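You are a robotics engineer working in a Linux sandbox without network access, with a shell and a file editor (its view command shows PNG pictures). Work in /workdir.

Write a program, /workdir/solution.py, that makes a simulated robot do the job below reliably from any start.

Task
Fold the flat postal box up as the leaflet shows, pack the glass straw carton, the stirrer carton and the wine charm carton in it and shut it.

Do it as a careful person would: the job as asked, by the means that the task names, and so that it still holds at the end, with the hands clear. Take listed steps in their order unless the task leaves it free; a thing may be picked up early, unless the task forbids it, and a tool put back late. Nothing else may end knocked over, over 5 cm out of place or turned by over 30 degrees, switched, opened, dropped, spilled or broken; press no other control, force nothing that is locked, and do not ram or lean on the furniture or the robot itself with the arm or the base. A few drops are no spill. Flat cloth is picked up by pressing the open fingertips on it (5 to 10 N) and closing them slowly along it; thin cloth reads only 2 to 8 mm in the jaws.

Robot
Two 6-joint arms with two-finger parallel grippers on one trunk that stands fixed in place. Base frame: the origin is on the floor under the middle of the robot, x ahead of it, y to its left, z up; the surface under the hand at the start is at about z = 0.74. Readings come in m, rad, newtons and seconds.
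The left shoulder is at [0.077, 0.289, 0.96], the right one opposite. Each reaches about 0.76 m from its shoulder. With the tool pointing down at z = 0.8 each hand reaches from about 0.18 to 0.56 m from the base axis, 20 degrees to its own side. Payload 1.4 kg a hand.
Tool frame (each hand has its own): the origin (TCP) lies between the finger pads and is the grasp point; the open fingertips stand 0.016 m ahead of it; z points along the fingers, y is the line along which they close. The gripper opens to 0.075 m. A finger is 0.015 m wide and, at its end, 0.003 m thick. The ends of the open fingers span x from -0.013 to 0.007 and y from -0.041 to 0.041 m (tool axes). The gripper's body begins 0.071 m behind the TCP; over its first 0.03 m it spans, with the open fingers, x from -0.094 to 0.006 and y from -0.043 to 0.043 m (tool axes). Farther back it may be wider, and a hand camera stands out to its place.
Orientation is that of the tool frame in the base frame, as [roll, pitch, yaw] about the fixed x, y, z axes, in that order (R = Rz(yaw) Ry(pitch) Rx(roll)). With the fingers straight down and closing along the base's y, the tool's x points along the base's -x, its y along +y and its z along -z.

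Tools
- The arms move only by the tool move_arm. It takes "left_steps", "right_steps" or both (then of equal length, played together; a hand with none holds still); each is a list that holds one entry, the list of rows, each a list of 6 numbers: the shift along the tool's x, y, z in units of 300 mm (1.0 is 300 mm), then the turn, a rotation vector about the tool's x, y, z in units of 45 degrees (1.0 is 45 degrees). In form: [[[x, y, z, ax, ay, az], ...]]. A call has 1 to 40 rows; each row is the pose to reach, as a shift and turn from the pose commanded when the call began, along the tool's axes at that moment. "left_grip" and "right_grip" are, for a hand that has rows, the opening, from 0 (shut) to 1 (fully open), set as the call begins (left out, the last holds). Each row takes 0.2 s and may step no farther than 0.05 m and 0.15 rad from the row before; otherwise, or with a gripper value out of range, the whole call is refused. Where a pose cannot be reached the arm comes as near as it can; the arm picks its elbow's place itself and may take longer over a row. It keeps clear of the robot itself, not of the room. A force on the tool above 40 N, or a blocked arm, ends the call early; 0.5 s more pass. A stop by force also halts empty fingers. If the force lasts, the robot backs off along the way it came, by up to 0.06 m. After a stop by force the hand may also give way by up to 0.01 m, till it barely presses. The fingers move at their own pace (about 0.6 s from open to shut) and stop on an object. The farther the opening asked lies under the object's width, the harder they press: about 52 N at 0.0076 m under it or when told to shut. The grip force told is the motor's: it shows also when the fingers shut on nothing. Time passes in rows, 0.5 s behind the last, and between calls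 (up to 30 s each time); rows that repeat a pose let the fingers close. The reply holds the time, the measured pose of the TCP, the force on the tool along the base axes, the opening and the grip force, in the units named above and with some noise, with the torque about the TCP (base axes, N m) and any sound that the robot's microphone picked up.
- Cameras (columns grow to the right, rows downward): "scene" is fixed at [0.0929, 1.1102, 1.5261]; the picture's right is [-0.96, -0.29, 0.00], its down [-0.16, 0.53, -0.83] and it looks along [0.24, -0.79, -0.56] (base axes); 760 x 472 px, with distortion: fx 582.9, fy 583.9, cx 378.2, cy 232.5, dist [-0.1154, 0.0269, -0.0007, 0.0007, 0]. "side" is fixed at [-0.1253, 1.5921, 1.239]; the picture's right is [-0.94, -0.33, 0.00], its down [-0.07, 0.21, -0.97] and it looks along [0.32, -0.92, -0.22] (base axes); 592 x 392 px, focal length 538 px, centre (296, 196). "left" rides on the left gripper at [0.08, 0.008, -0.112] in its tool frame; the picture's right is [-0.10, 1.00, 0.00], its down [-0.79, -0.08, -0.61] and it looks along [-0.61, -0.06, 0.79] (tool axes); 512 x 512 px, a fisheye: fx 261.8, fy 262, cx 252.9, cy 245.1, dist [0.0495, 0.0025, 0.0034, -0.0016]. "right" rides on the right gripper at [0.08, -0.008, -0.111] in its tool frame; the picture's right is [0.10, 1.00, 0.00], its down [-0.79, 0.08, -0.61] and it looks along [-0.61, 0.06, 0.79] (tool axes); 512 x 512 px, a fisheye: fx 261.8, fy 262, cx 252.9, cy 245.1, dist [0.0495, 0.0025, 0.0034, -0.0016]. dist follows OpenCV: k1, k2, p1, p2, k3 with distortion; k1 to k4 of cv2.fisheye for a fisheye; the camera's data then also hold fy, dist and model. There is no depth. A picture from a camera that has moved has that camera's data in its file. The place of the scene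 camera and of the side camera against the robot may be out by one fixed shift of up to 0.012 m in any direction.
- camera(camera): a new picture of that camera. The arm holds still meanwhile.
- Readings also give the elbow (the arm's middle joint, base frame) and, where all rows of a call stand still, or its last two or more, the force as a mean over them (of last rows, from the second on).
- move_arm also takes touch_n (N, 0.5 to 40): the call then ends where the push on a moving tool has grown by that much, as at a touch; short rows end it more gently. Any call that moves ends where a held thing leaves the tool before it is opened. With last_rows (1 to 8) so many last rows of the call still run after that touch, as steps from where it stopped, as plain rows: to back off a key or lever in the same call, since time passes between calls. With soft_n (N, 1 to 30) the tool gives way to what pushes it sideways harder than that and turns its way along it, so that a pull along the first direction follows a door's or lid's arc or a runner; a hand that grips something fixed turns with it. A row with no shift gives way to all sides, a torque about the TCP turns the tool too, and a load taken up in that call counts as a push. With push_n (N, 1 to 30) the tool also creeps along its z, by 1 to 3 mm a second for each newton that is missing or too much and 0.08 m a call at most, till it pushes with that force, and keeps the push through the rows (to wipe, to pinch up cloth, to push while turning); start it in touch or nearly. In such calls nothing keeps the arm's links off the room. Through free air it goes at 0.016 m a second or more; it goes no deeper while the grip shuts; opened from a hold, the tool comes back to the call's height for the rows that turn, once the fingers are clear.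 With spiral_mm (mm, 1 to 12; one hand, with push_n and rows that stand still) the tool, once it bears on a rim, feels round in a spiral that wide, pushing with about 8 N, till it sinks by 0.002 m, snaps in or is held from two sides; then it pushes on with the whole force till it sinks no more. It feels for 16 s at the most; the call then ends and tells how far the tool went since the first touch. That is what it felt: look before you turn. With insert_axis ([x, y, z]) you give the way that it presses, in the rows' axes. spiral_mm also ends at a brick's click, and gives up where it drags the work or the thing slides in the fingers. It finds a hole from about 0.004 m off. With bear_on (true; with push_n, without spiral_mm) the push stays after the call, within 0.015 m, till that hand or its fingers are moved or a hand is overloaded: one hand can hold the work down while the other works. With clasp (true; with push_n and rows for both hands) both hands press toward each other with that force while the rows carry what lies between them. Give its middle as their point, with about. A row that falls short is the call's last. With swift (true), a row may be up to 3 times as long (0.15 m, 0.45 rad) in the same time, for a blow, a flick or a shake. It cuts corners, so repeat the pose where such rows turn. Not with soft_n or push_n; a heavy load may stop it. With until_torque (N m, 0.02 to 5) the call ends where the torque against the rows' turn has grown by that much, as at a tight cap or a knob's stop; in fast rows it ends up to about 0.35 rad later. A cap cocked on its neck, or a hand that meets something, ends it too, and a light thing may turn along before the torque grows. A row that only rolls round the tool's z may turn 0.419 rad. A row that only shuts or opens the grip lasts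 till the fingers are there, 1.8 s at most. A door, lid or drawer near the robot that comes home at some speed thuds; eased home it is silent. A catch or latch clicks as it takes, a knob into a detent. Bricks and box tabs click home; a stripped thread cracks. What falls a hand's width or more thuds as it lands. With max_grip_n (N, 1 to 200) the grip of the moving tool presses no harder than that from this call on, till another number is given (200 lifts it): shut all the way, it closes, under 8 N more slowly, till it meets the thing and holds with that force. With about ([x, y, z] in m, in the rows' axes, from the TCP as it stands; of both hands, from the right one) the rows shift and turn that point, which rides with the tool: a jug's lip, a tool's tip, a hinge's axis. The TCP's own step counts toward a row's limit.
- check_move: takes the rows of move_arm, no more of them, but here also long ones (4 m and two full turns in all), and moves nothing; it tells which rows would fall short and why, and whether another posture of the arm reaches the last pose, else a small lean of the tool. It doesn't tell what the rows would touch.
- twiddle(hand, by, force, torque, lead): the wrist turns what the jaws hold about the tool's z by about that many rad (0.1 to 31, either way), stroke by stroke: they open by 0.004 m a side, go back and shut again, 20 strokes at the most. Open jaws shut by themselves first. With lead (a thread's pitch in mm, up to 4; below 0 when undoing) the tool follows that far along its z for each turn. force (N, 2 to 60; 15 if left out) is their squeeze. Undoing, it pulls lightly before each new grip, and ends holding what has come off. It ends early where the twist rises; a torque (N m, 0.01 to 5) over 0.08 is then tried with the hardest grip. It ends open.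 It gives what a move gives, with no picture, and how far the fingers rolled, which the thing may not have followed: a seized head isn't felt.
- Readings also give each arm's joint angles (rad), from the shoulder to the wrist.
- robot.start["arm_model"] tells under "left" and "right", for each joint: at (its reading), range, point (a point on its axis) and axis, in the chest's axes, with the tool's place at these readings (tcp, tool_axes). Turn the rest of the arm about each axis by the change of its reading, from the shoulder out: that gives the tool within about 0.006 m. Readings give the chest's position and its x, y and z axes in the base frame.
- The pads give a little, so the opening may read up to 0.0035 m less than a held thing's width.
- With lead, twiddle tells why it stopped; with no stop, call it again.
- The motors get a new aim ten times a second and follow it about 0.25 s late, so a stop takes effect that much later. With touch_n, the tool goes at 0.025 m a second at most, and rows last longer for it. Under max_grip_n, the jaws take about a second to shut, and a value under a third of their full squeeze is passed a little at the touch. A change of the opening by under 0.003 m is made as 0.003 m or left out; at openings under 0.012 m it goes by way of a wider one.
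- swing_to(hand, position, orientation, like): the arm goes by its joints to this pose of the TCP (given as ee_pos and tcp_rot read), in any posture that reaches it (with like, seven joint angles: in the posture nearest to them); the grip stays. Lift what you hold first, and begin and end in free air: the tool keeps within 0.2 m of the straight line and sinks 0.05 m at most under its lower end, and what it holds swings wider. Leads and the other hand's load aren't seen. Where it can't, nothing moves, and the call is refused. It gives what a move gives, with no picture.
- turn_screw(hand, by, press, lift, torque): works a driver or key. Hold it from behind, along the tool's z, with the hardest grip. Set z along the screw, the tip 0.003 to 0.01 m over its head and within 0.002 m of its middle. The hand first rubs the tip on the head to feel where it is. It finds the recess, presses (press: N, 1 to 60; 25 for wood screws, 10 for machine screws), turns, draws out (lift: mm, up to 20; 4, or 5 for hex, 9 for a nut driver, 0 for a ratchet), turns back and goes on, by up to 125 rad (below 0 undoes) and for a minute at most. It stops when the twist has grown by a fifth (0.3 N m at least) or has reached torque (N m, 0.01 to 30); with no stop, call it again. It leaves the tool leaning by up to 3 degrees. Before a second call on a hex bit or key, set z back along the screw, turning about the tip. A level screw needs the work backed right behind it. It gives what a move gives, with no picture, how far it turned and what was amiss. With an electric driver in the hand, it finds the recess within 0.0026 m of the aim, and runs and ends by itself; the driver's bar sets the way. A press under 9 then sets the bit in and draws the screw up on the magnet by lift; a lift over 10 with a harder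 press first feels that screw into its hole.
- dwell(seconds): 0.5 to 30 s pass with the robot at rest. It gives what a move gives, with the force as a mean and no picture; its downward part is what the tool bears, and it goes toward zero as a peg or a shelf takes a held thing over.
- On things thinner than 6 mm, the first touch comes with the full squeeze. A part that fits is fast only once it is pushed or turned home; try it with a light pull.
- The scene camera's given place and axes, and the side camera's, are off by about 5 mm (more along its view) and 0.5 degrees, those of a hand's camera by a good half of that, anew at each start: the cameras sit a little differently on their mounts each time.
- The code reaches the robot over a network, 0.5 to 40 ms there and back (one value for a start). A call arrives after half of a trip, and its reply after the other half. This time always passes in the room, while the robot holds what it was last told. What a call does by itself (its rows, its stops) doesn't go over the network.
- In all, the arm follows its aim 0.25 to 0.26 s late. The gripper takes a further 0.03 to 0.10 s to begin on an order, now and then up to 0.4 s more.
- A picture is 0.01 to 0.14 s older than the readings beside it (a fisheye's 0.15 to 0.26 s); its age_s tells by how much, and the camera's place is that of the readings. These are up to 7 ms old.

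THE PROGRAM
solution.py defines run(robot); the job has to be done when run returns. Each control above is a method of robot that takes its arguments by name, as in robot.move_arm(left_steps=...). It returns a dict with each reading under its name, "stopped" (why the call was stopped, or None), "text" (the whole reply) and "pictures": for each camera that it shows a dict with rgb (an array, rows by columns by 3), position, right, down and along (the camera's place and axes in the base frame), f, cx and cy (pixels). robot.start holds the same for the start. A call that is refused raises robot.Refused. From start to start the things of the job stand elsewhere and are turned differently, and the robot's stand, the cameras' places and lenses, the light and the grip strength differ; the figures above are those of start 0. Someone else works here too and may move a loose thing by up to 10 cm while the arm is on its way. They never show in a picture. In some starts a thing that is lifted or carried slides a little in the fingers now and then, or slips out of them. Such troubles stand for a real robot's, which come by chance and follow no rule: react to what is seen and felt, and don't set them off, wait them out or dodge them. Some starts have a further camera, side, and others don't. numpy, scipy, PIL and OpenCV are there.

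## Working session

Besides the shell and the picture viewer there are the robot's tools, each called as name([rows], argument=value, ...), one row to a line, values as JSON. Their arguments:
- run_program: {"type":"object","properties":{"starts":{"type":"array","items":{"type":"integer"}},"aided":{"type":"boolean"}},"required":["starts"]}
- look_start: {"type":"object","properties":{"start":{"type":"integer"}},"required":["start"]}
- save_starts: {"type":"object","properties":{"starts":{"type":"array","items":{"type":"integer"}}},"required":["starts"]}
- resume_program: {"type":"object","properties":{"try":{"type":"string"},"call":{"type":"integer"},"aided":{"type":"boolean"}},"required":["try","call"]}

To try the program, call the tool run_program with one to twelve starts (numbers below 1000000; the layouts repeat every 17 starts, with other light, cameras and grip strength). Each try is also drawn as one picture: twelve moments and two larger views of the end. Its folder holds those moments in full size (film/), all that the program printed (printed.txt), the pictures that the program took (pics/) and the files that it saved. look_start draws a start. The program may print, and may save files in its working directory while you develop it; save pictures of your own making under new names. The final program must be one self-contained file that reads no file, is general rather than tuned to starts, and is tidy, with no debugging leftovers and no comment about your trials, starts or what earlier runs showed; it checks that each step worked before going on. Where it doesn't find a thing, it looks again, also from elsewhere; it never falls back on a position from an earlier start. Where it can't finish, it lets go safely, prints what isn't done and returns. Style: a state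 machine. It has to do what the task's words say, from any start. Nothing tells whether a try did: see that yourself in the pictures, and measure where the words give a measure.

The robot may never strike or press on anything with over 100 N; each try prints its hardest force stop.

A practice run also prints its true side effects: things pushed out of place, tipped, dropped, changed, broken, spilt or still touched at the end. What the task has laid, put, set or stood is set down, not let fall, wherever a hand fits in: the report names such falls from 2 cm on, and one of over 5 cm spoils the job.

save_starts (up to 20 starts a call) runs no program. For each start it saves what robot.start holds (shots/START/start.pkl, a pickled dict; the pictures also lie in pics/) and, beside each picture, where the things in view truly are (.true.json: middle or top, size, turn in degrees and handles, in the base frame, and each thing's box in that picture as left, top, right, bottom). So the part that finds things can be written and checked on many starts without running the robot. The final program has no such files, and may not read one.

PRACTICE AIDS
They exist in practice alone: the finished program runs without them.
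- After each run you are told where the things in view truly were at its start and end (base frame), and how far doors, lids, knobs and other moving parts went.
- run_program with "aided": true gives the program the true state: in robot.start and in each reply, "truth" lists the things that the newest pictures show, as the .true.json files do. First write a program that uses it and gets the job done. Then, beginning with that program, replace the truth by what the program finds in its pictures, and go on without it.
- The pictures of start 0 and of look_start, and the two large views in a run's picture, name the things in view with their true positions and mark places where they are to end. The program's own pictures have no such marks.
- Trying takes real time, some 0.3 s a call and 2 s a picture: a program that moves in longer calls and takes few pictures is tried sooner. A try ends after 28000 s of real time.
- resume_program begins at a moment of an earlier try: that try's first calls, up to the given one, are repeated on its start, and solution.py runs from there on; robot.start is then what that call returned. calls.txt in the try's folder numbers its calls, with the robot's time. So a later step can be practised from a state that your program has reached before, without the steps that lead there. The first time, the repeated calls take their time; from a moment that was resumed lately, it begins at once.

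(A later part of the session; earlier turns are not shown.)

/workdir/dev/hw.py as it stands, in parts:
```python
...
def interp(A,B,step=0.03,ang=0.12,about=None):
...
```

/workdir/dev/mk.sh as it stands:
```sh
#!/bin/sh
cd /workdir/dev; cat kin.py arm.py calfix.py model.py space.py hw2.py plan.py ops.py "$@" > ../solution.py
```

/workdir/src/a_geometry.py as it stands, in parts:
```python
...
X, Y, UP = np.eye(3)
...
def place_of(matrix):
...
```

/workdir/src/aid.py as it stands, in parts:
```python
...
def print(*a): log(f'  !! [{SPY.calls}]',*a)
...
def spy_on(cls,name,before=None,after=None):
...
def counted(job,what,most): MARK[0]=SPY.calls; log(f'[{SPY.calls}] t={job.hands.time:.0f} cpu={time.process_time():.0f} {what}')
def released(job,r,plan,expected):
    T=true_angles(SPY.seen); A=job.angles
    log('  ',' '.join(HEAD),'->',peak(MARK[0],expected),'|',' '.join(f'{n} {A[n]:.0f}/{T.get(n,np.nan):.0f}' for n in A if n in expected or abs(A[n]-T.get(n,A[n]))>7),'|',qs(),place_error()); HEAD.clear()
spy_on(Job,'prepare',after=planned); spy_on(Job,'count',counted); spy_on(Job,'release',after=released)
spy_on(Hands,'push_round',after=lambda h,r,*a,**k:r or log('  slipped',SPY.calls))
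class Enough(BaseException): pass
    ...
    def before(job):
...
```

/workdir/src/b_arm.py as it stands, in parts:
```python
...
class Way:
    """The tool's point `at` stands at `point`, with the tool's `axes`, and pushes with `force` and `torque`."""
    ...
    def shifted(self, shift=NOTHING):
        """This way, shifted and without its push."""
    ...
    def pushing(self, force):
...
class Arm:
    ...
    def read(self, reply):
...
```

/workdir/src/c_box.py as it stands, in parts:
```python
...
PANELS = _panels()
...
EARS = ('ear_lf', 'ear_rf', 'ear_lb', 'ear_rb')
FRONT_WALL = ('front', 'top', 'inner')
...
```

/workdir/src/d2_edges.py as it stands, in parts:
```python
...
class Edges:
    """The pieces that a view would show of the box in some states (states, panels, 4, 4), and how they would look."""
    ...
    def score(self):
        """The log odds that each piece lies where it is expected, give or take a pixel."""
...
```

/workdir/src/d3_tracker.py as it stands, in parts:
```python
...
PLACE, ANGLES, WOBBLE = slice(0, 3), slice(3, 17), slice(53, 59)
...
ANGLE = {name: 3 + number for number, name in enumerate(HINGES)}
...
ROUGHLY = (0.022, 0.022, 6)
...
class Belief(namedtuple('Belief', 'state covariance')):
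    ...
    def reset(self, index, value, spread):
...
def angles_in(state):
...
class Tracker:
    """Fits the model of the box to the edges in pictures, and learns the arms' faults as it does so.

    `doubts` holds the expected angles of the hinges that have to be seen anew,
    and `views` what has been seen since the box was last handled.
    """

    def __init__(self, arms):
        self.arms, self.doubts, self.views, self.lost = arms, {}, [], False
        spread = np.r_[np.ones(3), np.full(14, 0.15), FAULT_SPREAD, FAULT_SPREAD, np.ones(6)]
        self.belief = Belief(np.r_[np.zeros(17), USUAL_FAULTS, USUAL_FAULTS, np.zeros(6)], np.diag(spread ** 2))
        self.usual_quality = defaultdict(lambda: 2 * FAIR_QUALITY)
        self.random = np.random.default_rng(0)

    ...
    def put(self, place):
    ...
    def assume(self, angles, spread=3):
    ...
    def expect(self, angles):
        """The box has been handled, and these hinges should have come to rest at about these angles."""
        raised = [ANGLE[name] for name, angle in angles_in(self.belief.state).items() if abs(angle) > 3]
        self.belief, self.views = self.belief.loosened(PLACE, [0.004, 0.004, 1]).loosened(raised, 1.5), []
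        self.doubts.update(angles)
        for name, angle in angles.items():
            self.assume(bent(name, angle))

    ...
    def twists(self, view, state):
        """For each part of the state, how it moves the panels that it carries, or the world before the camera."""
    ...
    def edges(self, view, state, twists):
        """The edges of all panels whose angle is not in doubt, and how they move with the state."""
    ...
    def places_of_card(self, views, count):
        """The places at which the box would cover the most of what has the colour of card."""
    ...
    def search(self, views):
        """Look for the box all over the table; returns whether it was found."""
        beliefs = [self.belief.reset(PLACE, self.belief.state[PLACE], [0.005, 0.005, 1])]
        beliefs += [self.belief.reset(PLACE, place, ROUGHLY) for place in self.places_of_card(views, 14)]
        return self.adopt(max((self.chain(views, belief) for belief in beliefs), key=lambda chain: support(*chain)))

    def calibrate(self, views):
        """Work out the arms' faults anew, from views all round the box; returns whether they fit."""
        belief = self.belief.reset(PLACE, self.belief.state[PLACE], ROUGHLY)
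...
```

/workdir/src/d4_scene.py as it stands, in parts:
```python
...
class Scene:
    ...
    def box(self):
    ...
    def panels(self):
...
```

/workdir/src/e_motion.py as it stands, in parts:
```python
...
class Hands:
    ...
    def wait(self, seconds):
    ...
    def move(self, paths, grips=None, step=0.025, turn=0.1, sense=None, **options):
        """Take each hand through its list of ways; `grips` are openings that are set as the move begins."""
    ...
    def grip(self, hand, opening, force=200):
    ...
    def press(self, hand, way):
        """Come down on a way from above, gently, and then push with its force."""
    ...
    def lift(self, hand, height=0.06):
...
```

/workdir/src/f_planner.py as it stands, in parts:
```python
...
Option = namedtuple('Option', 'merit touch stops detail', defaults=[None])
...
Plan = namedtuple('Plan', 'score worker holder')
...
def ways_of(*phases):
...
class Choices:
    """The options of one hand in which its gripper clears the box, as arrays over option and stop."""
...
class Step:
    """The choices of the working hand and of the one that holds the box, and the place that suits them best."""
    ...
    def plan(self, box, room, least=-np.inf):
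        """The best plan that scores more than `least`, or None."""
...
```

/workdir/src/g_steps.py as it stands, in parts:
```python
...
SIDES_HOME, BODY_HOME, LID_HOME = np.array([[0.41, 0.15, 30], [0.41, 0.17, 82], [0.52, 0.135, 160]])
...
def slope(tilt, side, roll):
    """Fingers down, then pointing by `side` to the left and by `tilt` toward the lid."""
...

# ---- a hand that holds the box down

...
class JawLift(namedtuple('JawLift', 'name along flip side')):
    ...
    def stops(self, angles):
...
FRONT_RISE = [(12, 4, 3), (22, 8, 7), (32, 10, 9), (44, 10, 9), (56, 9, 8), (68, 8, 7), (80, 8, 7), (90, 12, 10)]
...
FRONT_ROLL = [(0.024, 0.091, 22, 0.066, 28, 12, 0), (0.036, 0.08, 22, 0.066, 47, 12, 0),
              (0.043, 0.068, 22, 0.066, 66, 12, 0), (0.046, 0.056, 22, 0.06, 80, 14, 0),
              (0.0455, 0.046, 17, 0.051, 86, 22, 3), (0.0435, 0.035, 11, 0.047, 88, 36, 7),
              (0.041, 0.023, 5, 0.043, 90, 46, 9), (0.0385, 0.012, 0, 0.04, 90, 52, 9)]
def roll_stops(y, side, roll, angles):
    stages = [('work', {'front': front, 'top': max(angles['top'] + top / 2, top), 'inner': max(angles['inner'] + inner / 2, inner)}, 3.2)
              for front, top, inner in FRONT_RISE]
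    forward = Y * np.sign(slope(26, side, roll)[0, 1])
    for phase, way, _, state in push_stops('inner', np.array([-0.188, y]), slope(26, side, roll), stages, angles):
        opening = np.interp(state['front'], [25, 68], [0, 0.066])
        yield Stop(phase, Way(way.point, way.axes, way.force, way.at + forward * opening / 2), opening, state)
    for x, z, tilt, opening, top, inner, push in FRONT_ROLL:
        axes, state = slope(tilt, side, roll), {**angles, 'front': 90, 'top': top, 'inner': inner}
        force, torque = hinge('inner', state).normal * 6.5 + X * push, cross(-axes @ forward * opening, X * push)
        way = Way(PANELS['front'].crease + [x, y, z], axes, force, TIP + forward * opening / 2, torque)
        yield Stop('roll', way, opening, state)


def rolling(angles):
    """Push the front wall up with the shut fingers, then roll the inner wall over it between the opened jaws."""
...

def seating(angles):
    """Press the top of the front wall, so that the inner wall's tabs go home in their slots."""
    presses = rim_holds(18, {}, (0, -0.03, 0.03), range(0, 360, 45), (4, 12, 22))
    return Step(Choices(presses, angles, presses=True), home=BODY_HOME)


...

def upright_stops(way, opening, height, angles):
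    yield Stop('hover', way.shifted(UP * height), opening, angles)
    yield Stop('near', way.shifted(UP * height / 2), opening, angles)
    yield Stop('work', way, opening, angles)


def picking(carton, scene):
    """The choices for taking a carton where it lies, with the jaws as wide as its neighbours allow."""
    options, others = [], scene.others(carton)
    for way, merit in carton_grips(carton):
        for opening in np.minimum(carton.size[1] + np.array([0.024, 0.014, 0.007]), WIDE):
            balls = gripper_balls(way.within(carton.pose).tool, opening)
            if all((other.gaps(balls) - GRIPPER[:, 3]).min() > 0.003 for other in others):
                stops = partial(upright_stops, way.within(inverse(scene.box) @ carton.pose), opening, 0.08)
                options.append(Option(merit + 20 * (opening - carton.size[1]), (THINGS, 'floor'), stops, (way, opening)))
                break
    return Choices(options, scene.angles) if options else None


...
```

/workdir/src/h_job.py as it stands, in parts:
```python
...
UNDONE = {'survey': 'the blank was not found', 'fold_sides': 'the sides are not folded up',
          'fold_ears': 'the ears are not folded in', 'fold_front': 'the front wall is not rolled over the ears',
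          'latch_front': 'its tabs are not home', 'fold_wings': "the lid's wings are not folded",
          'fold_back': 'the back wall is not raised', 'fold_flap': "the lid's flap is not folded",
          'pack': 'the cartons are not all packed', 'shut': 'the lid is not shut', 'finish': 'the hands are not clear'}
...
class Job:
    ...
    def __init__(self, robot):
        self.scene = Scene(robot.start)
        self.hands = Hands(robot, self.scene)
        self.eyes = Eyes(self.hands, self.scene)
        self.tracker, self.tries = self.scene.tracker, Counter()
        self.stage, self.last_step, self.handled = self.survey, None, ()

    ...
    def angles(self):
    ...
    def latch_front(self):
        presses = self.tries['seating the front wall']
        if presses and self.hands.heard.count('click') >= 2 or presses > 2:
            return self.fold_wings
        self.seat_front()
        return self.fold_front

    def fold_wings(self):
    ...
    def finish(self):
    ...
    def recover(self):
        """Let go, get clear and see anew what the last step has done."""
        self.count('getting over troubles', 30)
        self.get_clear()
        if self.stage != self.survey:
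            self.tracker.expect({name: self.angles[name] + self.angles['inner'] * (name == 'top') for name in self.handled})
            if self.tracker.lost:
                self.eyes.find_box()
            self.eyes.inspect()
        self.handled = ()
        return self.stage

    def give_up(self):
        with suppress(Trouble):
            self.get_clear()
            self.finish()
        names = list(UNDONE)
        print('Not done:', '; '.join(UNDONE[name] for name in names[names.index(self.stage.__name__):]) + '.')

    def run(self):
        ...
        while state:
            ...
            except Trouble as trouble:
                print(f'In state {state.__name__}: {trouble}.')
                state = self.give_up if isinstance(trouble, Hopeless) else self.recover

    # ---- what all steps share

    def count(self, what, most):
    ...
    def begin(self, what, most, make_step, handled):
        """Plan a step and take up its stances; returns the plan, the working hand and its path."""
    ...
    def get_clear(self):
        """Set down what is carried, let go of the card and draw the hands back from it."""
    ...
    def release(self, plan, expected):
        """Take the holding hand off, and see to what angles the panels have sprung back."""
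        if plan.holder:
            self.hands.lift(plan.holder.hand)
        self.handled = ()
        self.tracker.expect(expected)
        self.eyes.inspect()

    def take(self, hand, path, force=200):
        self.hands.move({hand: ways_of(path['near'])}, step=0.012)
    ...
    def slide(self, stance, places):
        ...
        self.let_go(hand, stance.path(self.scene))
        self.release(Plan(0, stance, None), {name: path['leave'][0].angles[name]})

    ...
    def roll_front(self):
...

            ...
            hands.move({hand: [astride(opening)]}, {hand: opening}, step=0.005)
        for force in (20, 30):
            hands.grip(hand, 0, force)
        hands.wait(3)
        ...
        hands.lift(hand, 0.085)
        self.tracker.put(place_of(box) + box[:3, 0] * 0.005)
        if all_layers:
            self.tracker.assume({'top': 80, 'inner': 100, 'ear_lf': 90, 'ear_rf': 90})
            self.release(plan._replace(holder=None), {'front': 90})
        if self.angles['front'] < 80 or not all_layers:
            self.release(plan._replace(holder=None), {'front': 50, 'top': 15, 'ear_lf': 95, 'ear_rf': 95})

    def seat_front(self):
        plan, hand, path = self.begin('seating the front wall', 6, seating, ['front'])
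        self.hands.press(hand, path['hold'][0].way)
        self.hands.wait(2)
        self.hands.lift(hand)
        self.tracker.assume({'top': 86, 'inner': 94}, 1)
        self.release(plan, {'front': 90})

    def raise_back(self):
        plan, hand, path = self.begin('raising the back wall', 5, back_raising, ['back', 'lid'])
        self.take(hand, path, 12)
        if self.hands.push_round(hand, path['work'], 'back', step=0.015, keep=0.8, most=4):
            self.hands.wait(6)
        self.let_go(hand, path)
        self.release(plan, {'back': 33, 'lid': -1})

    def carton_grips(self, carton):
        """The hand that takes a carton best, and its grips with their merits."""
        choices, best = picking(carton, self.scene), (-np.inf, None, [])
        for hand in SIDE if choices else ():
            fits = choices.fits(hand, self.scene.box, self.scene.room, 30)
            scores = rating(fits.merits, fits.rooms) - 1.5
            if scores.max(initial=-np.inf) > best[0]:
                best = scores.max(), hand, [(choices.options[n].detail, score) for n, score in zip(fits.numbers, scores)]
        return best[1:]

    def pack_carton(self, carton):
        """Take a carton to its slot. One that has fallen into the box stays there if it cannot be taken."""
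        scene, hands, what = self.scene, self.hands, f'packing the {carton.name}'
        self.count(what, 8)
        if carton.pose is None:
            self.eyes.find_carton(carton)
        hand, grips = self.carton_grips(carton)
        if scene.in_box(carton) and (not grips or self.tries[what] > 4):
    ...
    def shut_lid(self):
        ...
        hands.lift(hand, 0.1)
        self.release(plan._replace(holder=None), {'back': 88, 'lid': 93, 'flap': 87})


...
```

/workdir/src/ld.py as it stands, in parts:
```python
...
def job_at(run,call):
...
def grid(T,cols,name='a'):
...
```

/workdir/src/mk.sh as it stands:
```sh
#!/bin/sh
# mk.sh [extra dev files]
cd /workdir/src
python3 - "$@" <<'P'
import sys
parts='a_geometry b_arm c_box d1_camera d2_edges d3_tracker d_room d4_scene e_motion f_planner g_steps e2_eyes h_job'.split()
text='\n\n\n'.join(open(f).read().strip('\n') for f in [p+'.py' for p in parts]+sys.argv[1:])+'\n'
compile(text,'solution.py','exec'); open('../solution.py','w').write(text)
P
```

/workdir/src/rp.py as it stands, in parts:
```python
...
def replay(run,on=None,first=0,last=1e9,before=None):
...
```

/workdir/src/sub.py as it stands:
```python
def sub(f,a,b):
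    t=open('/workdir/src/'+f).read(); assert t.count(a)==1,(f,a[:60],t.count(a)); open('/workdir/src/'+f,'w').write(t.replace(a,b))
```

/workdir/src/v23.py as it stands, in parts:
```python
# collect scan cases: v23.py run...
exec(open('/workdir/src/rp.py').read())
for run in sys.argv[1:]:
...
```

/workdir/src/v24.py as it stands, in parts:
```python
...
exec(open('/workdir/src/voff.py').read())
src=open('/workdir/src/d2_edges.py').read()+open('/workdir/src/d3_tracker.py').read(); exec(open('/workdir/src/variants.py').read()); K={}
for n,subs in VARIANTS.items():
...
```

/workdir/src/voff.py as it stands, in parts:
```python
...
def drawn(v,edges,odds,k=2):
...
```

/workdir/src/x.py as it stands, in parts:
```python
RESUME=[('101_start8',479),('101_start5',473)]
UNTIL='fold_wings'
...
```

```bash
cd /workdir; cat src/voff.py src/rp.py; python3 src/lg.py 101_start11 | cut -c1-220 | tail -22
```

```text
import pickle,sys,time,glob
for _f in 'a_geometry b_arm c_box d_room d1_camera d2_edges d3_tracker d4_scene truth'.split(): exec(open(f'/workdir/src/{_f}.py').read())
exec(open('/workdir/dev/calfix.py').read())
np.set_printoptions(precision=3,suppress=True,linewidth=200)
def events(run): return pickle.load(open(f'/workdir/runs/{run}/events.pkl','rb'))
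def sees(run): return [e for e in events(run) if e[0]=='see']
def rgb_of(e): return np.ascontiguousarray(cv2.imdecode(e[2]['rgb'],1)[...,::-1])
def arm_of(e,h):
    a=object.__new__(Arm); vars(a).update(e[3]['arms'][h]); return a
def true_cam(e):
    c=Camera(e[2]); a=arm_of(e,e[1]); c.pose=a.tool@nudge(a.faults[12:])@inverse(a.reading)@c.pose; return c
def truth_of(e):
    T=e[3]['seen']; return on_table(true_place(T)),{**{n:0 for n in HINGES},**true_angles(T)}
def grid(T,cols,name='a'):
    T=list(T)
    while len(T)%cols: T.append(T[0]*0)
    cv2.imwrite(f'/workdir/v/{name}.png',np.vstack([np.hstack(T[i:i+cols]) for i in range(0,len(T),cols)]))
def wire(im,cam,box,angles,k=2,col=(255,255,0),zs=(CARD/2,)):
    for p,M in zip(PANELS.values(),box@panel_poses(angles)):
        for a,b in zip(p.outline,np.roll(p.outline,-1,0)):
            L=np.linspace(a,b,int(norm(b-a)/0.006)+2)
            for z in zs:
                for u in cam.project(apply(M,np.c_[L,np.full(len(L),z)])): cv2.circle(im,tuple(np.int32((u*k+(k-1)/2)*16)),12,col,-1,cv2.LINE_AA,4)
    return im
def big(e,k=2): return cv2.resize(cv2.imdecode(e[2]['rgb'],1),None,fx=k,fy=k,interpolation=cv2.INTER_CUBIC)
def view_of(e): return View(e[1],{**e[2],'rgb':rgb_of(e)},{h:arm_of(e,h) for h in SIDE})
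def tinted(v):
    im=np.uint8(np.clip(v.rgb-4,0,255))[...,::-1].copy(); im[~v.open]=im[~v.open]//2+np.uint8([0,0,110]); m=v.open&~v.brown; im[m]=im[m]//2+np.uint8([120,0,0]); return im

def shot(n):
    st=pickle.load(open(f'/workdir/shots/{n}/start.pkl','rb')); T={}
    import json
    for f in glob.glob(f'/workdir/shots/{n}/pics/*.true.json'):
        j=json.load(open(f)); T.update({t['name']:t for t in (j if isinstance(j,list) else j['things'])})
    return st,T
def drawn(v,edges,odds,k=2):
    im=cv2.resize(np.uint8(np.clip(v.rgb-4,0,255))[...,::-1],None,fx=k,fy=k,interpolation=cv2.INTER_CUBIC)
    for p,o in zip(edges.pixel,odds):
        if o: cv2.circle(im,tuple(np.int32((p*k+(k-1)/2)*16)),26,(0,255,0) if o>0.7 else (0,255,255) if o>-0.3 else (0,0,255),-1,cv2.LINE_AA,4)
    return im
# offline replay of the tracker from events: replay(run, on) calls on(kind,args,scene,info) after each call
exec(open('/workdir/src/voff.py').read())
def replay(run,on=None,first=0,last=1e9,before=None):
    EV=events(run); sc=Scene(pickle.load(open('/workdir/shots/0/start.pkl','rb'))); V={}; S=[e for e in EV if e[0]=='see']; cur=None
    if first:
        SN=pickle.load(open(f'/workdir/runs/{run}/snaps.pkl','rb')); first=max(c for c in SN if c<=first); t=SN[first]['scene'][2]['tracker'][2]
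        sc.tracker.belief=Belief(*t['belief']); sc.tracker.usual_quality.update(t['usual'])
        for h in SIDE: sc.arms[h].faults=sc.tracker.belief.state[FAULTS[h]]
    def arg(a):
        if type(a) is tuple and a[:2]==('@','View'):
            if a[2] not in V:
                e=S[a[2]]; A={h:arm_of(e,h) for h in SIDE}
                for h in SIDE: A[h].faults=sc.arms[h].faults
                V[a[2]]=View(e[1],{**e[2],'rgb':rgb_of(e)},A); V[a[2]].id=a[2]; V[a[2]].e=e
                for k in list(V)[:-14]: del V[k]
            return V[a[2]]
        return [arg(x) for x in a] if type(a) is list else a
    for e in EV:
        if e[0]=='see': cur=e
        if cur and cur[3]['call']>last: break
        if e[0]!='call' or first and (not cur or cur[3]['call']<=first): continue
        a=arg(e[2])
        if e[1]=='find': a[0]=sc.cartons[a[0]]
        if e[1]=='see_grip': continue
        if before: before(e[1],a,sc,cur)
        r=getattr(sc.tracker if hasattr(sc.tracker,e[1]) else sc,e[1])(*a)
        if on: on(e[1],a,sc,cur,r)
    return sc
[399] bending ear_lb plan 1.8 l at [ 0.36 0.17 58.44] -> ^161 | ear_lb 96/96 q0.7 err 1 -3 -0.3
[424] bending ear_rb
[424] sliding the box -> ^91 | side_l 88/88 q0.7 err 0 -2 -0.3 plan 1.4 l at [ 0.39 0.17 105.22] -> ^161 | ear_rb 96/96 q0.7 err 1 -3 -0.1
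[466] bending front plan 1.9 r at [ 0.39 0.17 104.75] -> ^37 | front 18/18 q1.0 err 0 -1 -0.1
[483] rolling the front wall [526] row 1 (right hand): the held thing left the tool plan 1.5 r at [ 0.39 0.17 105.33] -> ^91 | front 90/90 q0.9 err 1 -4 0.1
[543] seating the front wall [549] heard: click, click plan 2.0 l at [ 0.39 0.18 105.3 ] -> ^90 | front 92/90 q1.0 err 0 -4 0.1
[557] lifting wing_l
[557] sliding the box -> ^91 | side_r 90/91 q0.8 err -1 -4 -0.5 plan 1.9 l at [ 0.52 0.13 159.26] -> ^30 | wing_l 11/11 q1.1 err 1 -3 0.6
[595] lifting wing_l plan 1.9 l at [ 0.52 0.14 159.43] -> ^46 | wing_l 22/22 q1.1 err 1 -2 0.4
[617] folding wing_l plan 1.7 r at [ 0.52 0.14 159.71] -> ^170 | wing_l 100/100 q1.0 err 0 -3 0.5
[653] lifting wing_r plan 2.0 l at [ 0.52 0.14 159.64] -> ^34 | wing_r 13/14 q0.9 err -0 -4 0.1
[676] lifting wing_r plan 2.0 l at [ 0.52 0.14 159.02] -> ^47 | wing_r 22/23 q0.9 err -0 -5 0.4
[698] folding wing_r plan 1.8 l at [ 0.52 0.14 158.78] -> ^169 | wing_r 100/100 q0.7 err 2 -3 0.5
[734] raising the back wall
[734] sliding the box -> ^90 | side_l 88/90 q0.7 err 0 -4 -0.4 plan 0.9 l at [ 0.4 0.17 81.83] -> ^77 ^6 | back 32/32 lid -1/-1 q0.5 err -1 -4 1.0
[788] bending flap plan 0.9 l at [ 0.4 0.17 81.48] -> ^135 | flap 86/80 q0.6 err 1 -3 -0.4
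[811] packing the glass straw carton [815] glass s True err [-1. -5. 0.] 0 tilt 0 grip slid [-5.1 0. 0. ] [0. 0. 0.]
[829] packing the stirrer carton
[829] sliding the box plan 1.2 r at [ 0.41 0.17 80.87] -> ^90 | side_l 88/89 q0.8 err -1 -3 -0.2 [851] stirrer True err [-1. -3. 0.] 0 tilt 0 grip slid [-3.3 0. 0. ] [0. 0. 0.]
[865] packing the wine charm carton [869] wine ch True err [-1. -1. 0.] 0 tilt 0 grip slid [0. 0. 0.] [0. 0. 0.]
[885] shutting the lid plan 1.5 r at [ 0.38 0.15 81.8 ] plan 1.3 r at [ 0.38 0.15 81.89] plan 1.5 l at [ 0.38 0.15 81.27] -> ^91 ^93 ^103 | inner 100/93 back 94/88 lid 89/93 flap 68/87 q0.4 err 3 1 -0.4
end [928] t=1697 cpu=61 side_l=90 back=88 ear_lb=92 front=90 ear_lf=90 top=86 side_r=91 lid=93 inner=93 wing_l=100 wing_r=99 ear_rb=93 flap=87 ear_rf=90
```

```bash
cd /workdir; cat > src/v25.py <<'E'
exec(open('/workdir/src/rp.py').read())
T=[]
for run,first in (('101_start9',1019),('101_start11',885),('101_start5',894)):
    out=[]
    def on(kind,a,sc,cur,r):
        if kind=='follow':
            v=a[0]; tr=sc.tracker
            ed,_=tr.edges(v,tr.belief.state,tr.twists(v,tr.belief.state))
            s=ed.score(); print(run,cur[3]['call'],v.name,r,'q %.2f'%(s.sum()/(ed.weight.sum()+20)),'amount %.0f'%ed.weight.sum(),list(tr.doubts),'usual %.2f'%tr.usual_quality[v.name])
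            out.append(v)
    sc=replay(run,on,first)
    for v in out[-2:]:
        ed=Edges(v,sc.panels[None]); T.append(cv2.resize(drawn(v,ed,ed.score()+1e-6*(ed.weight>0)),(640,640),interpolation=cv2.INTER_AREA))
grid(T,3)
E
python3 src/v25.py
```

```text
101_start9 1023 right True q 1.50 amount 170 [] usual 1.32
101_start9 1029 left True q 0.35 amount 68 [] usual 0.65
101_start9 1059 left True q 1.15 amount 92 ['back', 'lid', 'flap'] usual 0.75
101_start9 1062 left True q 0.94 amount 75 ['back', 'lid', 'flap'] usual 0.79
101_start11 889 right True q 1.56 amount 161 [] usual 1.48
101_start11 894 left True q 0.41 amount 79 [] usual 0.76
101_start11 923 left True q 1.51 amount 98 ['back', 'lid', 'flap'] usual 0.91
101_start11 926 left True q 1.93 amount 94 ['back', 'lid', 'flap'] usual 1.11
101_start5 898 right True q 1.49 amount 153 [] usual 1.39
101_start5 903 left True q 0.55 amount 80 [] usual 0.89
101_start5 933 left True q 1.66 amount 101 ['back', 'lid', 'flap'] usual 1.04
101_start5 936 left True q 1.70 amount 81 ['back', 'lid', 'flap'] usual 1.18
```

```bash
cd /workdir; sed -i 's/for v in out\[-2:\]:/for v in out[1:3]:/' src/v25.py; python3 src/v25.py >/dev/null && echo ok
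```

```text
ok
```

View /workdir/v/a.png

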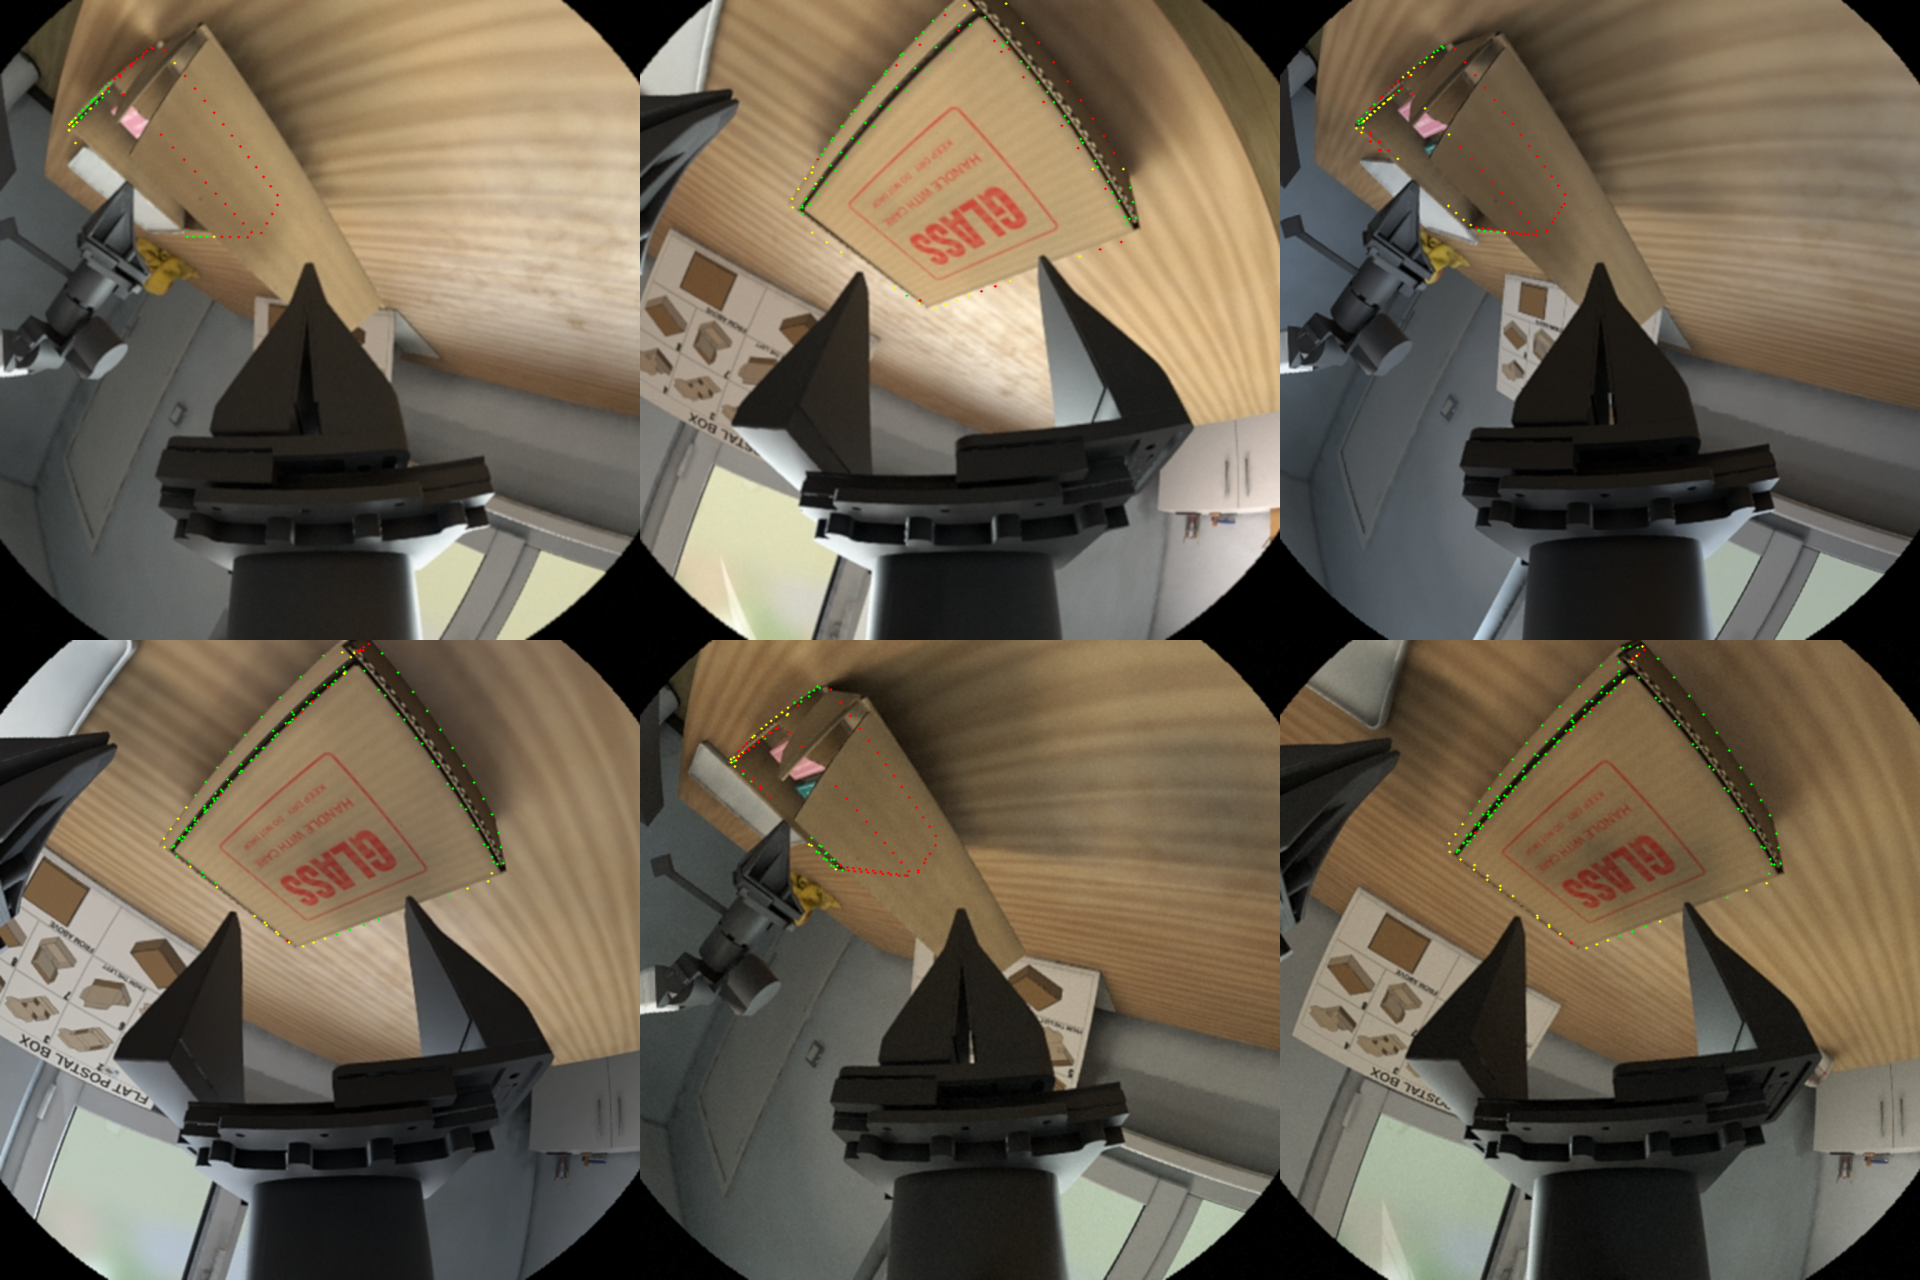

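```bash
cd /workdir/src; python3 - <<'E'
from sub import sub
sub('h_job.py',"""        presses = self.tries['seating the front wall']
        if presses and self.hands.heard.count('click') >= 2 or presses > 2:
            return self.fold_wings
        self.seat_front()
        return self.fold_front
""","""        if self.last_step != 'seating the front wall':
            self.seat_front()
        elif self.hands.heard.count('click') >= 2:
            return self.fold_wings
        else:
            self.clamp_front()
        return self.fold_front
""")
s=open('h_job.py').read()
a=s.index("        for force in (20, 30):\n"); b=s.index("    def raise_back(self):")
s=s[:a]+'''        self.tracker.put(place_of(box) + box[:3, 0] * 0.005)
        self.squeeze_front(hand)

    def clamp_front(self):
        _, hand, path = self.begin('clamping the front wall', 5, clamping, ['front', 'top'])
        self.hands.move({hand: ways_of(path['near'], path['work'])}, step=0.012)
        self.squeeze_front(hand)

    def squeeze_front(self, hand):
        """Squeeze the front wall's layers between the jaws, so that the inner wall's tabs come over their slots."""
        hands, arm = self.hands, self.hands[hand]
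        hands.heard = ''
        for force in (20, 32):
            hands.grip(hand, 0, force)
        way = Way(arm.point, arm.way.axes, at=arm.way.at)
        hands.move({hand: [way, way.pushing(-UP * 14)]})
        hands.wait(4)
        all_layers = 0.006 < arm.opening < 0.013
        hands.grip(hand, 0.016)
        hands.move({hand: [way.shifted(UP * 0.004)]})
        hands.grip(hand, 0.05)
        hands.lift(hand, 0.085)
        self.see_front(all_layers)

    def seat_front(self):
        _, hand, path = self.begin('seating the front wall', 8, seating, ['front'])
        self.hands.press(hand, path['hold'][0].way)
        self.hands.wait(2)
        self.hands.lift(hand)
        self.see_front(True)

    def see_front(self, rolled):
        """See how the front wall stands; `rolled` tells that the inner wall should be hanging behind it."""
        if rolled:
            self.tracker.assume({'top': 86, 'inner': 94, 'ear_lf': 90, 'ear_rf': 90}, 1)
            self.review({'front': 90})
        if not rolled or self.angles['front'] < 80:
            self.review({'front': 50, 'top': 90, 'ear_lf': 95, 'ear_rf': 95})

'''+s[b:]
s=s.replace('''            self.hands.lift(plan.holder.hand)
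        self.handled = ()
''','''            self.hands.lift(plan.holder.hand)
        self.review(expected)

    def review(self, expected):
        self.handled = ()
''')
s=s.replace("self.release(plan._replace(holder=None), {'back': 88","self.review({'back': 88")
s=s.replace("self.release(Plan(0, stance, None), {name","self.review({name")
s=s.replace('''                print(f'In state {state.__name__}: {trouble}.')
                state = self.give_up if isinstance(trouble, Hopeless) else self.recover
''','''                print(f'In state {state.__name__}: {trouble}.')
                self.troubles[self.stage.__name__] += 1
                hopeless = isinstance(trouble, Hopeless) or self.troubles[self.stage.__name__] > 10
                state = self.give_up if hopeless else self.recover
''')
s=s.replace("        self.count('getting over troubles', 30)\n","")
s=s.replace("self.tracker, self.tries = self.scene.tracker, Counter()","self.tracker, self.tries, self.troubles = self.scene.tracker, Counter(), Counter()")
s=s.replace('''        with suppress(Trouble):
            self.get_clear()
            self.finish()
        names = list(UNDONE)
        print('Not done:', '; '.join(UNDONE[name] for name in names[names.index(self.stage.__name__):]) + '.')
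''','''        undone = list(UNDONE)[list(UNDONE).index(self.stage.__name__):]
        with suppress(Trouble):
            self.get_clear()
            self.finish()
            undone.remove('finish')
        if undone:
            print('Not done:', '; '.join(UNDONE[name] for name in undone) + '.')
''')
open('h_job.py','w').write(s)

sub('g_steps.py',"""    stages = [('work', {'front': front, 'top': max(angles['top'] + top / 2, top), 'inner': max(angles['inner'] + inner / 2, inner)}, 3.2)
              for front, top, inner in FRONT_RISE]
""","""    def given(name, give):
        return max(angles[name] + give / 2, give)

    stages = [('work', {'front': front, 'top': given('top', top), 'inner': given('inner', inner)}, 3.2)
              for front, top, inner in FRONT_RISE]
""")
sub('g_steps.py',"""    for x, z, tilt, opening, top, inner, push in FRONT_ROLL:
""","""    for x, z, tilt, opening, top, inner, push in FRONT_ROLL:
        if top + inner < min(angles['top'] + angles['inner'] + 10, 130):
            continue
""")
sub('g_steps.py',"""def seating(angles):""","""def clamping(angles):
    \"\"\"Come down astride the front wall once it is rolled.\"\"\"
    options = [Option(-abs(y) * 6 - abs(side) / 100, FRONT_WALL + EARS[:2] + ('floor',),
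                      partial(upright_stops, Way([-0.073, y, 0.008], slope(0, side, roll)), 0.036, 0.085))
               for y, side, roll in product((0, -0.025, 0.025), (0, -15, 15, -30, 30), (90, -90))]
    return Step(Choices(options, angles), home=BODY_HOME)


def seating(angles):""")
# move upright_stops ahead
s=open('g_steps.py').read()
a=s.index("def upright_stops"); b=s.index("def picking"); u=s[a:b]; s=s[:a]+s[b:]
s=s.replace("# ---- a hand that holds the box down",u+"# ---- a hand that holds the box down")
open('g_steps.py','w').write(s)

# search: also with the angles that the doubted hinges had before
sub('d3_tracker.py',"""        self.arms, self.doubts, self.views, self.lost = arms, {}, [], False
""","""        self.arms, self.doubts, self.before, self.views, self.lost = arms, {}, {}, [], False
""")
sub('d3_tracker.py',"""        self.doubts.update(angles)
""","""        self.before = {**angles_in(self.belief.state), **{name: self.before[name] for name in self.doubts}}
        self.doubts.update(angles)
""")
sub('d3_tracker.py',"""    `doubts` holds the expected angles of the hinges that have to be seen anew,
""","""    `doubts` holds the expected angles of the hinges that have to be seen anew, `before` their last known ones,
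""")
sub('d3_tracker.py',"""        beliefs += [self.belief.reset(PLACE, place, ROUGHLY) for place in self.places_of_card(views, 14)]
""","""        beliefs += [self.belief.reset(PLACE, place, ROUGHLY) for place in self.places_of_card(views, 14)]
        if self.doubts:
            unturned = self.belief.reset([ANGLE[name] for name in self.doubts], [self.before[name] for name in self.doubts], 3)
            beliefs += [unturned.reset(PLACE, belief.state[PLACE], ROUGHLY) for belief in beliefs[:6]]
""")
sub('aid.py',"spy_on(Job,'release',after=released)","spy_on(Job,'review',after=released)")
sub('aid.py',"def released(job,r,plan,expected):","def released(job,r,expected):")
E
grep -n "def hover" -A8 h_job.py | head -12
cat > t8.py <<'E'
exec(open('/workdir/src/ld.py').read())
job=job_at('101_start8',479)
for f,t,i in ((18,0,0),(45,15,5),(50,55,20),(52,82,35),(52,54,63),(52,82,50),(70,82,60)):
    job.tracker.assume(dict(front=f,top=t,inner=i)); A=job.angles
    st=rolling(A); p=st.plan(job.scene.box,job.scene.room); print(f,t,i,len(st.work.options),p and p.score)
    if p and f==52 and t==82 and i==35:
        for s in p.worker.option.stops(A): print('  ',s.phase,(s.way.point-PANELS['front'].crease)*1e3,round(s.opening*1e3),s.way.force,[round(s.angles[n]) for n in FRONT_WALL])
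job.tracker.assume(dict(front=90,top=86,inner=94,ear_lf=90,ear_rf=90)); st=clamping(job.angles); print(len(st.work.options),st.plan(job.scene.box,job.scene.room).score)
E
python3 t8.py
```

```text
187:    def hover(self, stance):
188-        """Go to the first stop of a stance and look from there; returns its path for what was seen."""
189-        first = next(iter(stance.path(self.scene).values()))[0]
190-        self.hands.travel(stance.hand, first.way, first.opening)
191-        self.eyes.confirm(stance.hand)
192-        return stance.path(self.scene)
193-
194-    def engage(self, plan):
195-        """Set the holding hand on the box, if there is one, and bring the working one over its work."""
18 0 0 24 1.46
45 15 5 24 1.46
50 55 20 24 1.46
52 82 35 24 1.4139800871380719
   hover [  5.213   0.    123.423] 41 [0. 0. 0.] [52, 82, 35]
   near [ 5.213  0.    73.423] 41 [0. 0. 0.] [52, 82, 35]
   work [ 8.075  0.    58.699] 41 [ 0.  0. -0.] [52, 82, 35]
   work [13.507  0.    52.441] 48 [-0.075  0.    -2.856] [56, 86, 39]
   work [24.188  0.    49.395] 66 [-0.693  0.    -3.124] [68, 86, 38]
   work [33.947  0.    43.326] 66 [-1.327  0.    -2.912] [80, 86, 38]
   work [39.781  0.    34.346] 66 [-1.97   0.    -2.522] [90, 88, 40]
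   roll [41.  0. 23.] 43 [ 4.324  0.    -4.515] [90, 90, 46]
   roll [38.5  0.  12. ] 40 [ 3.878  0.    -4.002] [90, 90, 52]
52 54 63 24 1.4139800871380719
52 82 50 24 1.4139800871380719
70 82 60 24 1.4139800871380719
24 2.0
```

```bash
cd /workdir/src; python3 - <<'E'
from sub import sub
sub('g_steps.py',"opening = np.interp(state['front'], [25, 68], [0, 0.066])","opening = np.interp(sum(state[name] for name in FRONT_WALL), [41, 83], [0, 0.066])")
E
python3 t8.py | head -14; cat > x.py <<'E'
RESUME=[('101_start8',553)]
def experiment(job):
    job.last_step='seating the front wall'
    job.run()
UNTIL='fold_wings'
E
./mk.sh truth.py aid.py x.py
```

```text
18 0 0 24 1.46
45 15 5 24 1.46
50 55 20 24 1.46
52 82 35 24 1.4139800871380719
   hover [  5.213   0.    123.423] 66 [0. 0. 0.] [52, 82, 35]
   near [ 5.213  0.    73.423] 66 [0. 0. 0.] [52, 82, 35]
   work [ 8.075  0.    58.699] 66 [ 0.  0. -0.] [52, 82, 35]
   work [13.507  0.    52.441] 66 [-0.075  0.    -2.856] [56, 86, 39]
   work [24.188  0.    49.395] 66 [-0.693  0.    -3.124] [68, 86, 38]
   work [33.947  0.    43.326] 66 [-1.327  0.    -2.912] [80, 86, 38]
   work [39.781  0.    34.346] 66 [-1.97   0.    -2.522] [90, 88, 40]
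   roll [41.  0. 23.] 43 [ 4.324  0.    -4.515] [90, 90, 46]
   roll [38.5  0.  12. ] 40 [ 3.878  0.    -4.002] [90, 90, 52]
52 54 63 24 1.4139800871380719
```

resume_program(try="101_start8", call=553, aided=true)

```text
start 8: the program ran to its end; ended at 1557 s after 337 calls; force stops 1, the hardest at 40 N; side effects: none; picture: runs/103_start8/film.png
truly, at the start (base frame, m): flat postal box middle [0.482, 0.202, 0.741], turned -23.0 degrees; glass straw carton middle [0.349, -0.181, 0.753], turned 88.0 degrees; flat postal box inside top [0.483, 0.204, 0.743], turned -23.0 degrees; stirrer carton middle [0.424, -0.187, 0.753], turned 85.0 degrees; wine charm carton middle [0.497, -0.194, 0.754], turned 82.0 degrees; flat postal box left front ear middle [0.324, 0.158, 0.741], turned to -0.0 degrees (shut 90.0, open 0.0); white order tray middle [0.424, -0.187, 0.746], turned 85.0 degrees; flat postal box wall top middle [0.43, 0.08, 0.741], turned to -0.0 degrees (shut 90.0, open 0.0); flat postal box inner wall middle [0.418, 0.053, 0.741], turned to 0.0 degrees (shut 90.0, open 0.0); flat postal box front wall middle [0.442, 0.107, 0.741], turned to -0.0 degrees (shut 90.0, open 0.0); flat postal box left side middle [0.364, 0.253, 0.741], turned to 0.0 degrees (shut 90.0, open 0.0); flat postal box left back ear middle [0.405, 0.347, 0.741], turned to 0.0 degrees (shut 90.0, open 0.0); flat postal box right front ear middle [0.56, 0.058, 0.741], turned to -0.0 degrees (shut 90.0, open 0.0); flat postal box back wall middle [0.523, 0.297, 0.741], turned to -0.0 degrees (shut 90.0, open 0.0); flat postal box right side middle [0.6, 0.152, 0.741], turned to 0.0 degrees (shut 90.0, open 0.0); flat postal box left lid wing middle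 [0.455, 0.436, 0.741], turned to 0.0 degrees (shut 90.0, open 0.0)
truly, at the end (base frame, m): flat postal box middle [0.414, 0.166, 0.742], turned -8.0 degrees; glass straw carton middle [0.349, -0.181, 0.753], turned 88.0 degrees; flat postal box inside top [0.415, 0.167, 0.743], turned -8.0 degrees; stirrer carton middle [0.424, -0.187, 0.753], turned 85.0 degrees; wine charm carton middle [0.497, -0.194, 0.754], turned 82.0 degrees; white order tray middle [0.424, -0.187, 0.746], turned 85.0 degrees; flat postal box left lid wing middle [0.325, 0.384, 0.742], turned to 0.3 degrees (shut 90.0, open 0.0); flat postal box lid middle [0.441, 0.365, 0.741], turned to 0.0 degrees (shut 90.0, open 0.0); flat postal box left back ear middle [0.353, 0.245, 0.767], turned to 94.4 degrees (shut 90.0, open 0.0); flat postal box lid flap middle [0.453, 0.458, 0.742], turned to 0.1 degrees (shut 90.0, open 0.0); flat postal box back wall middle [0.428, 0.268, 0.742], turned to -0.0 degrees (shut 90.0, open 0.0); flat postal box right back ear middle [0.495, 0.227, 0.767], turned to 94.3 degrees (shut 90.0, open 0.0); flat postal box left side middle [0.315, 0.179, 0.768], turned to 91.5 degrees (shut 90.0, open 0.0); flat postal box right lid wing middle [0.558, 0.353, 0.742], turned to 0.5 degrees (shut 90.0, open 0.0); flat postal box wall top middle [0.4, 0.056, 0.787], turned to 14.9 degrees (shut 90.0, open 0.0); flat postal box inner wall middle [0.403, 0.077, 0.803], turned to 81.6 degrees (shut 90.0, open 0.0)
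truly, parts that move: flat postal box left front ear turns from 90 (shut) to 0 (open) degrees: -0 at the start, -0 to 136.7 on the way, 89.6 at the end; flat postal box wall top turns from 90 (shut) to 0 (open) degrees: -0 at the start, -3.9 to 98.6 on the way, 14.9 at the end; flat postal box inner wall turns from 90 (shut) to 0 (open) degrees: 0 at the start, 0 to 137.7 on the way, 81.6 at the end; flat postal box front wall turns from 90 (shut) to 0 (open) degrees: -0 at the start, -0 to 90.7 on the way, 51.9 at the end; flat postal box left side turns from 90 (shut) to 0 (open) degrees: 0 at the start, 0 to 92.1 on the way, 91.5 at the end; flat postal box left back ear turns from 90 (shut) to 0 (open) degrees: 0 at the start, 0 to 95.7 on the way, 94.4 at the end; flat postal box right front ear turns from 90 (shut) to 0 (open) degrees: -0 at the start, -0 to 124.2 on the way, 89.6 at the end; flat postal box back wall turns from 90 (shut) to 0 (open) degrees: -0 at the start, -1.3 to 4.2 on the way, -0 at the end
```

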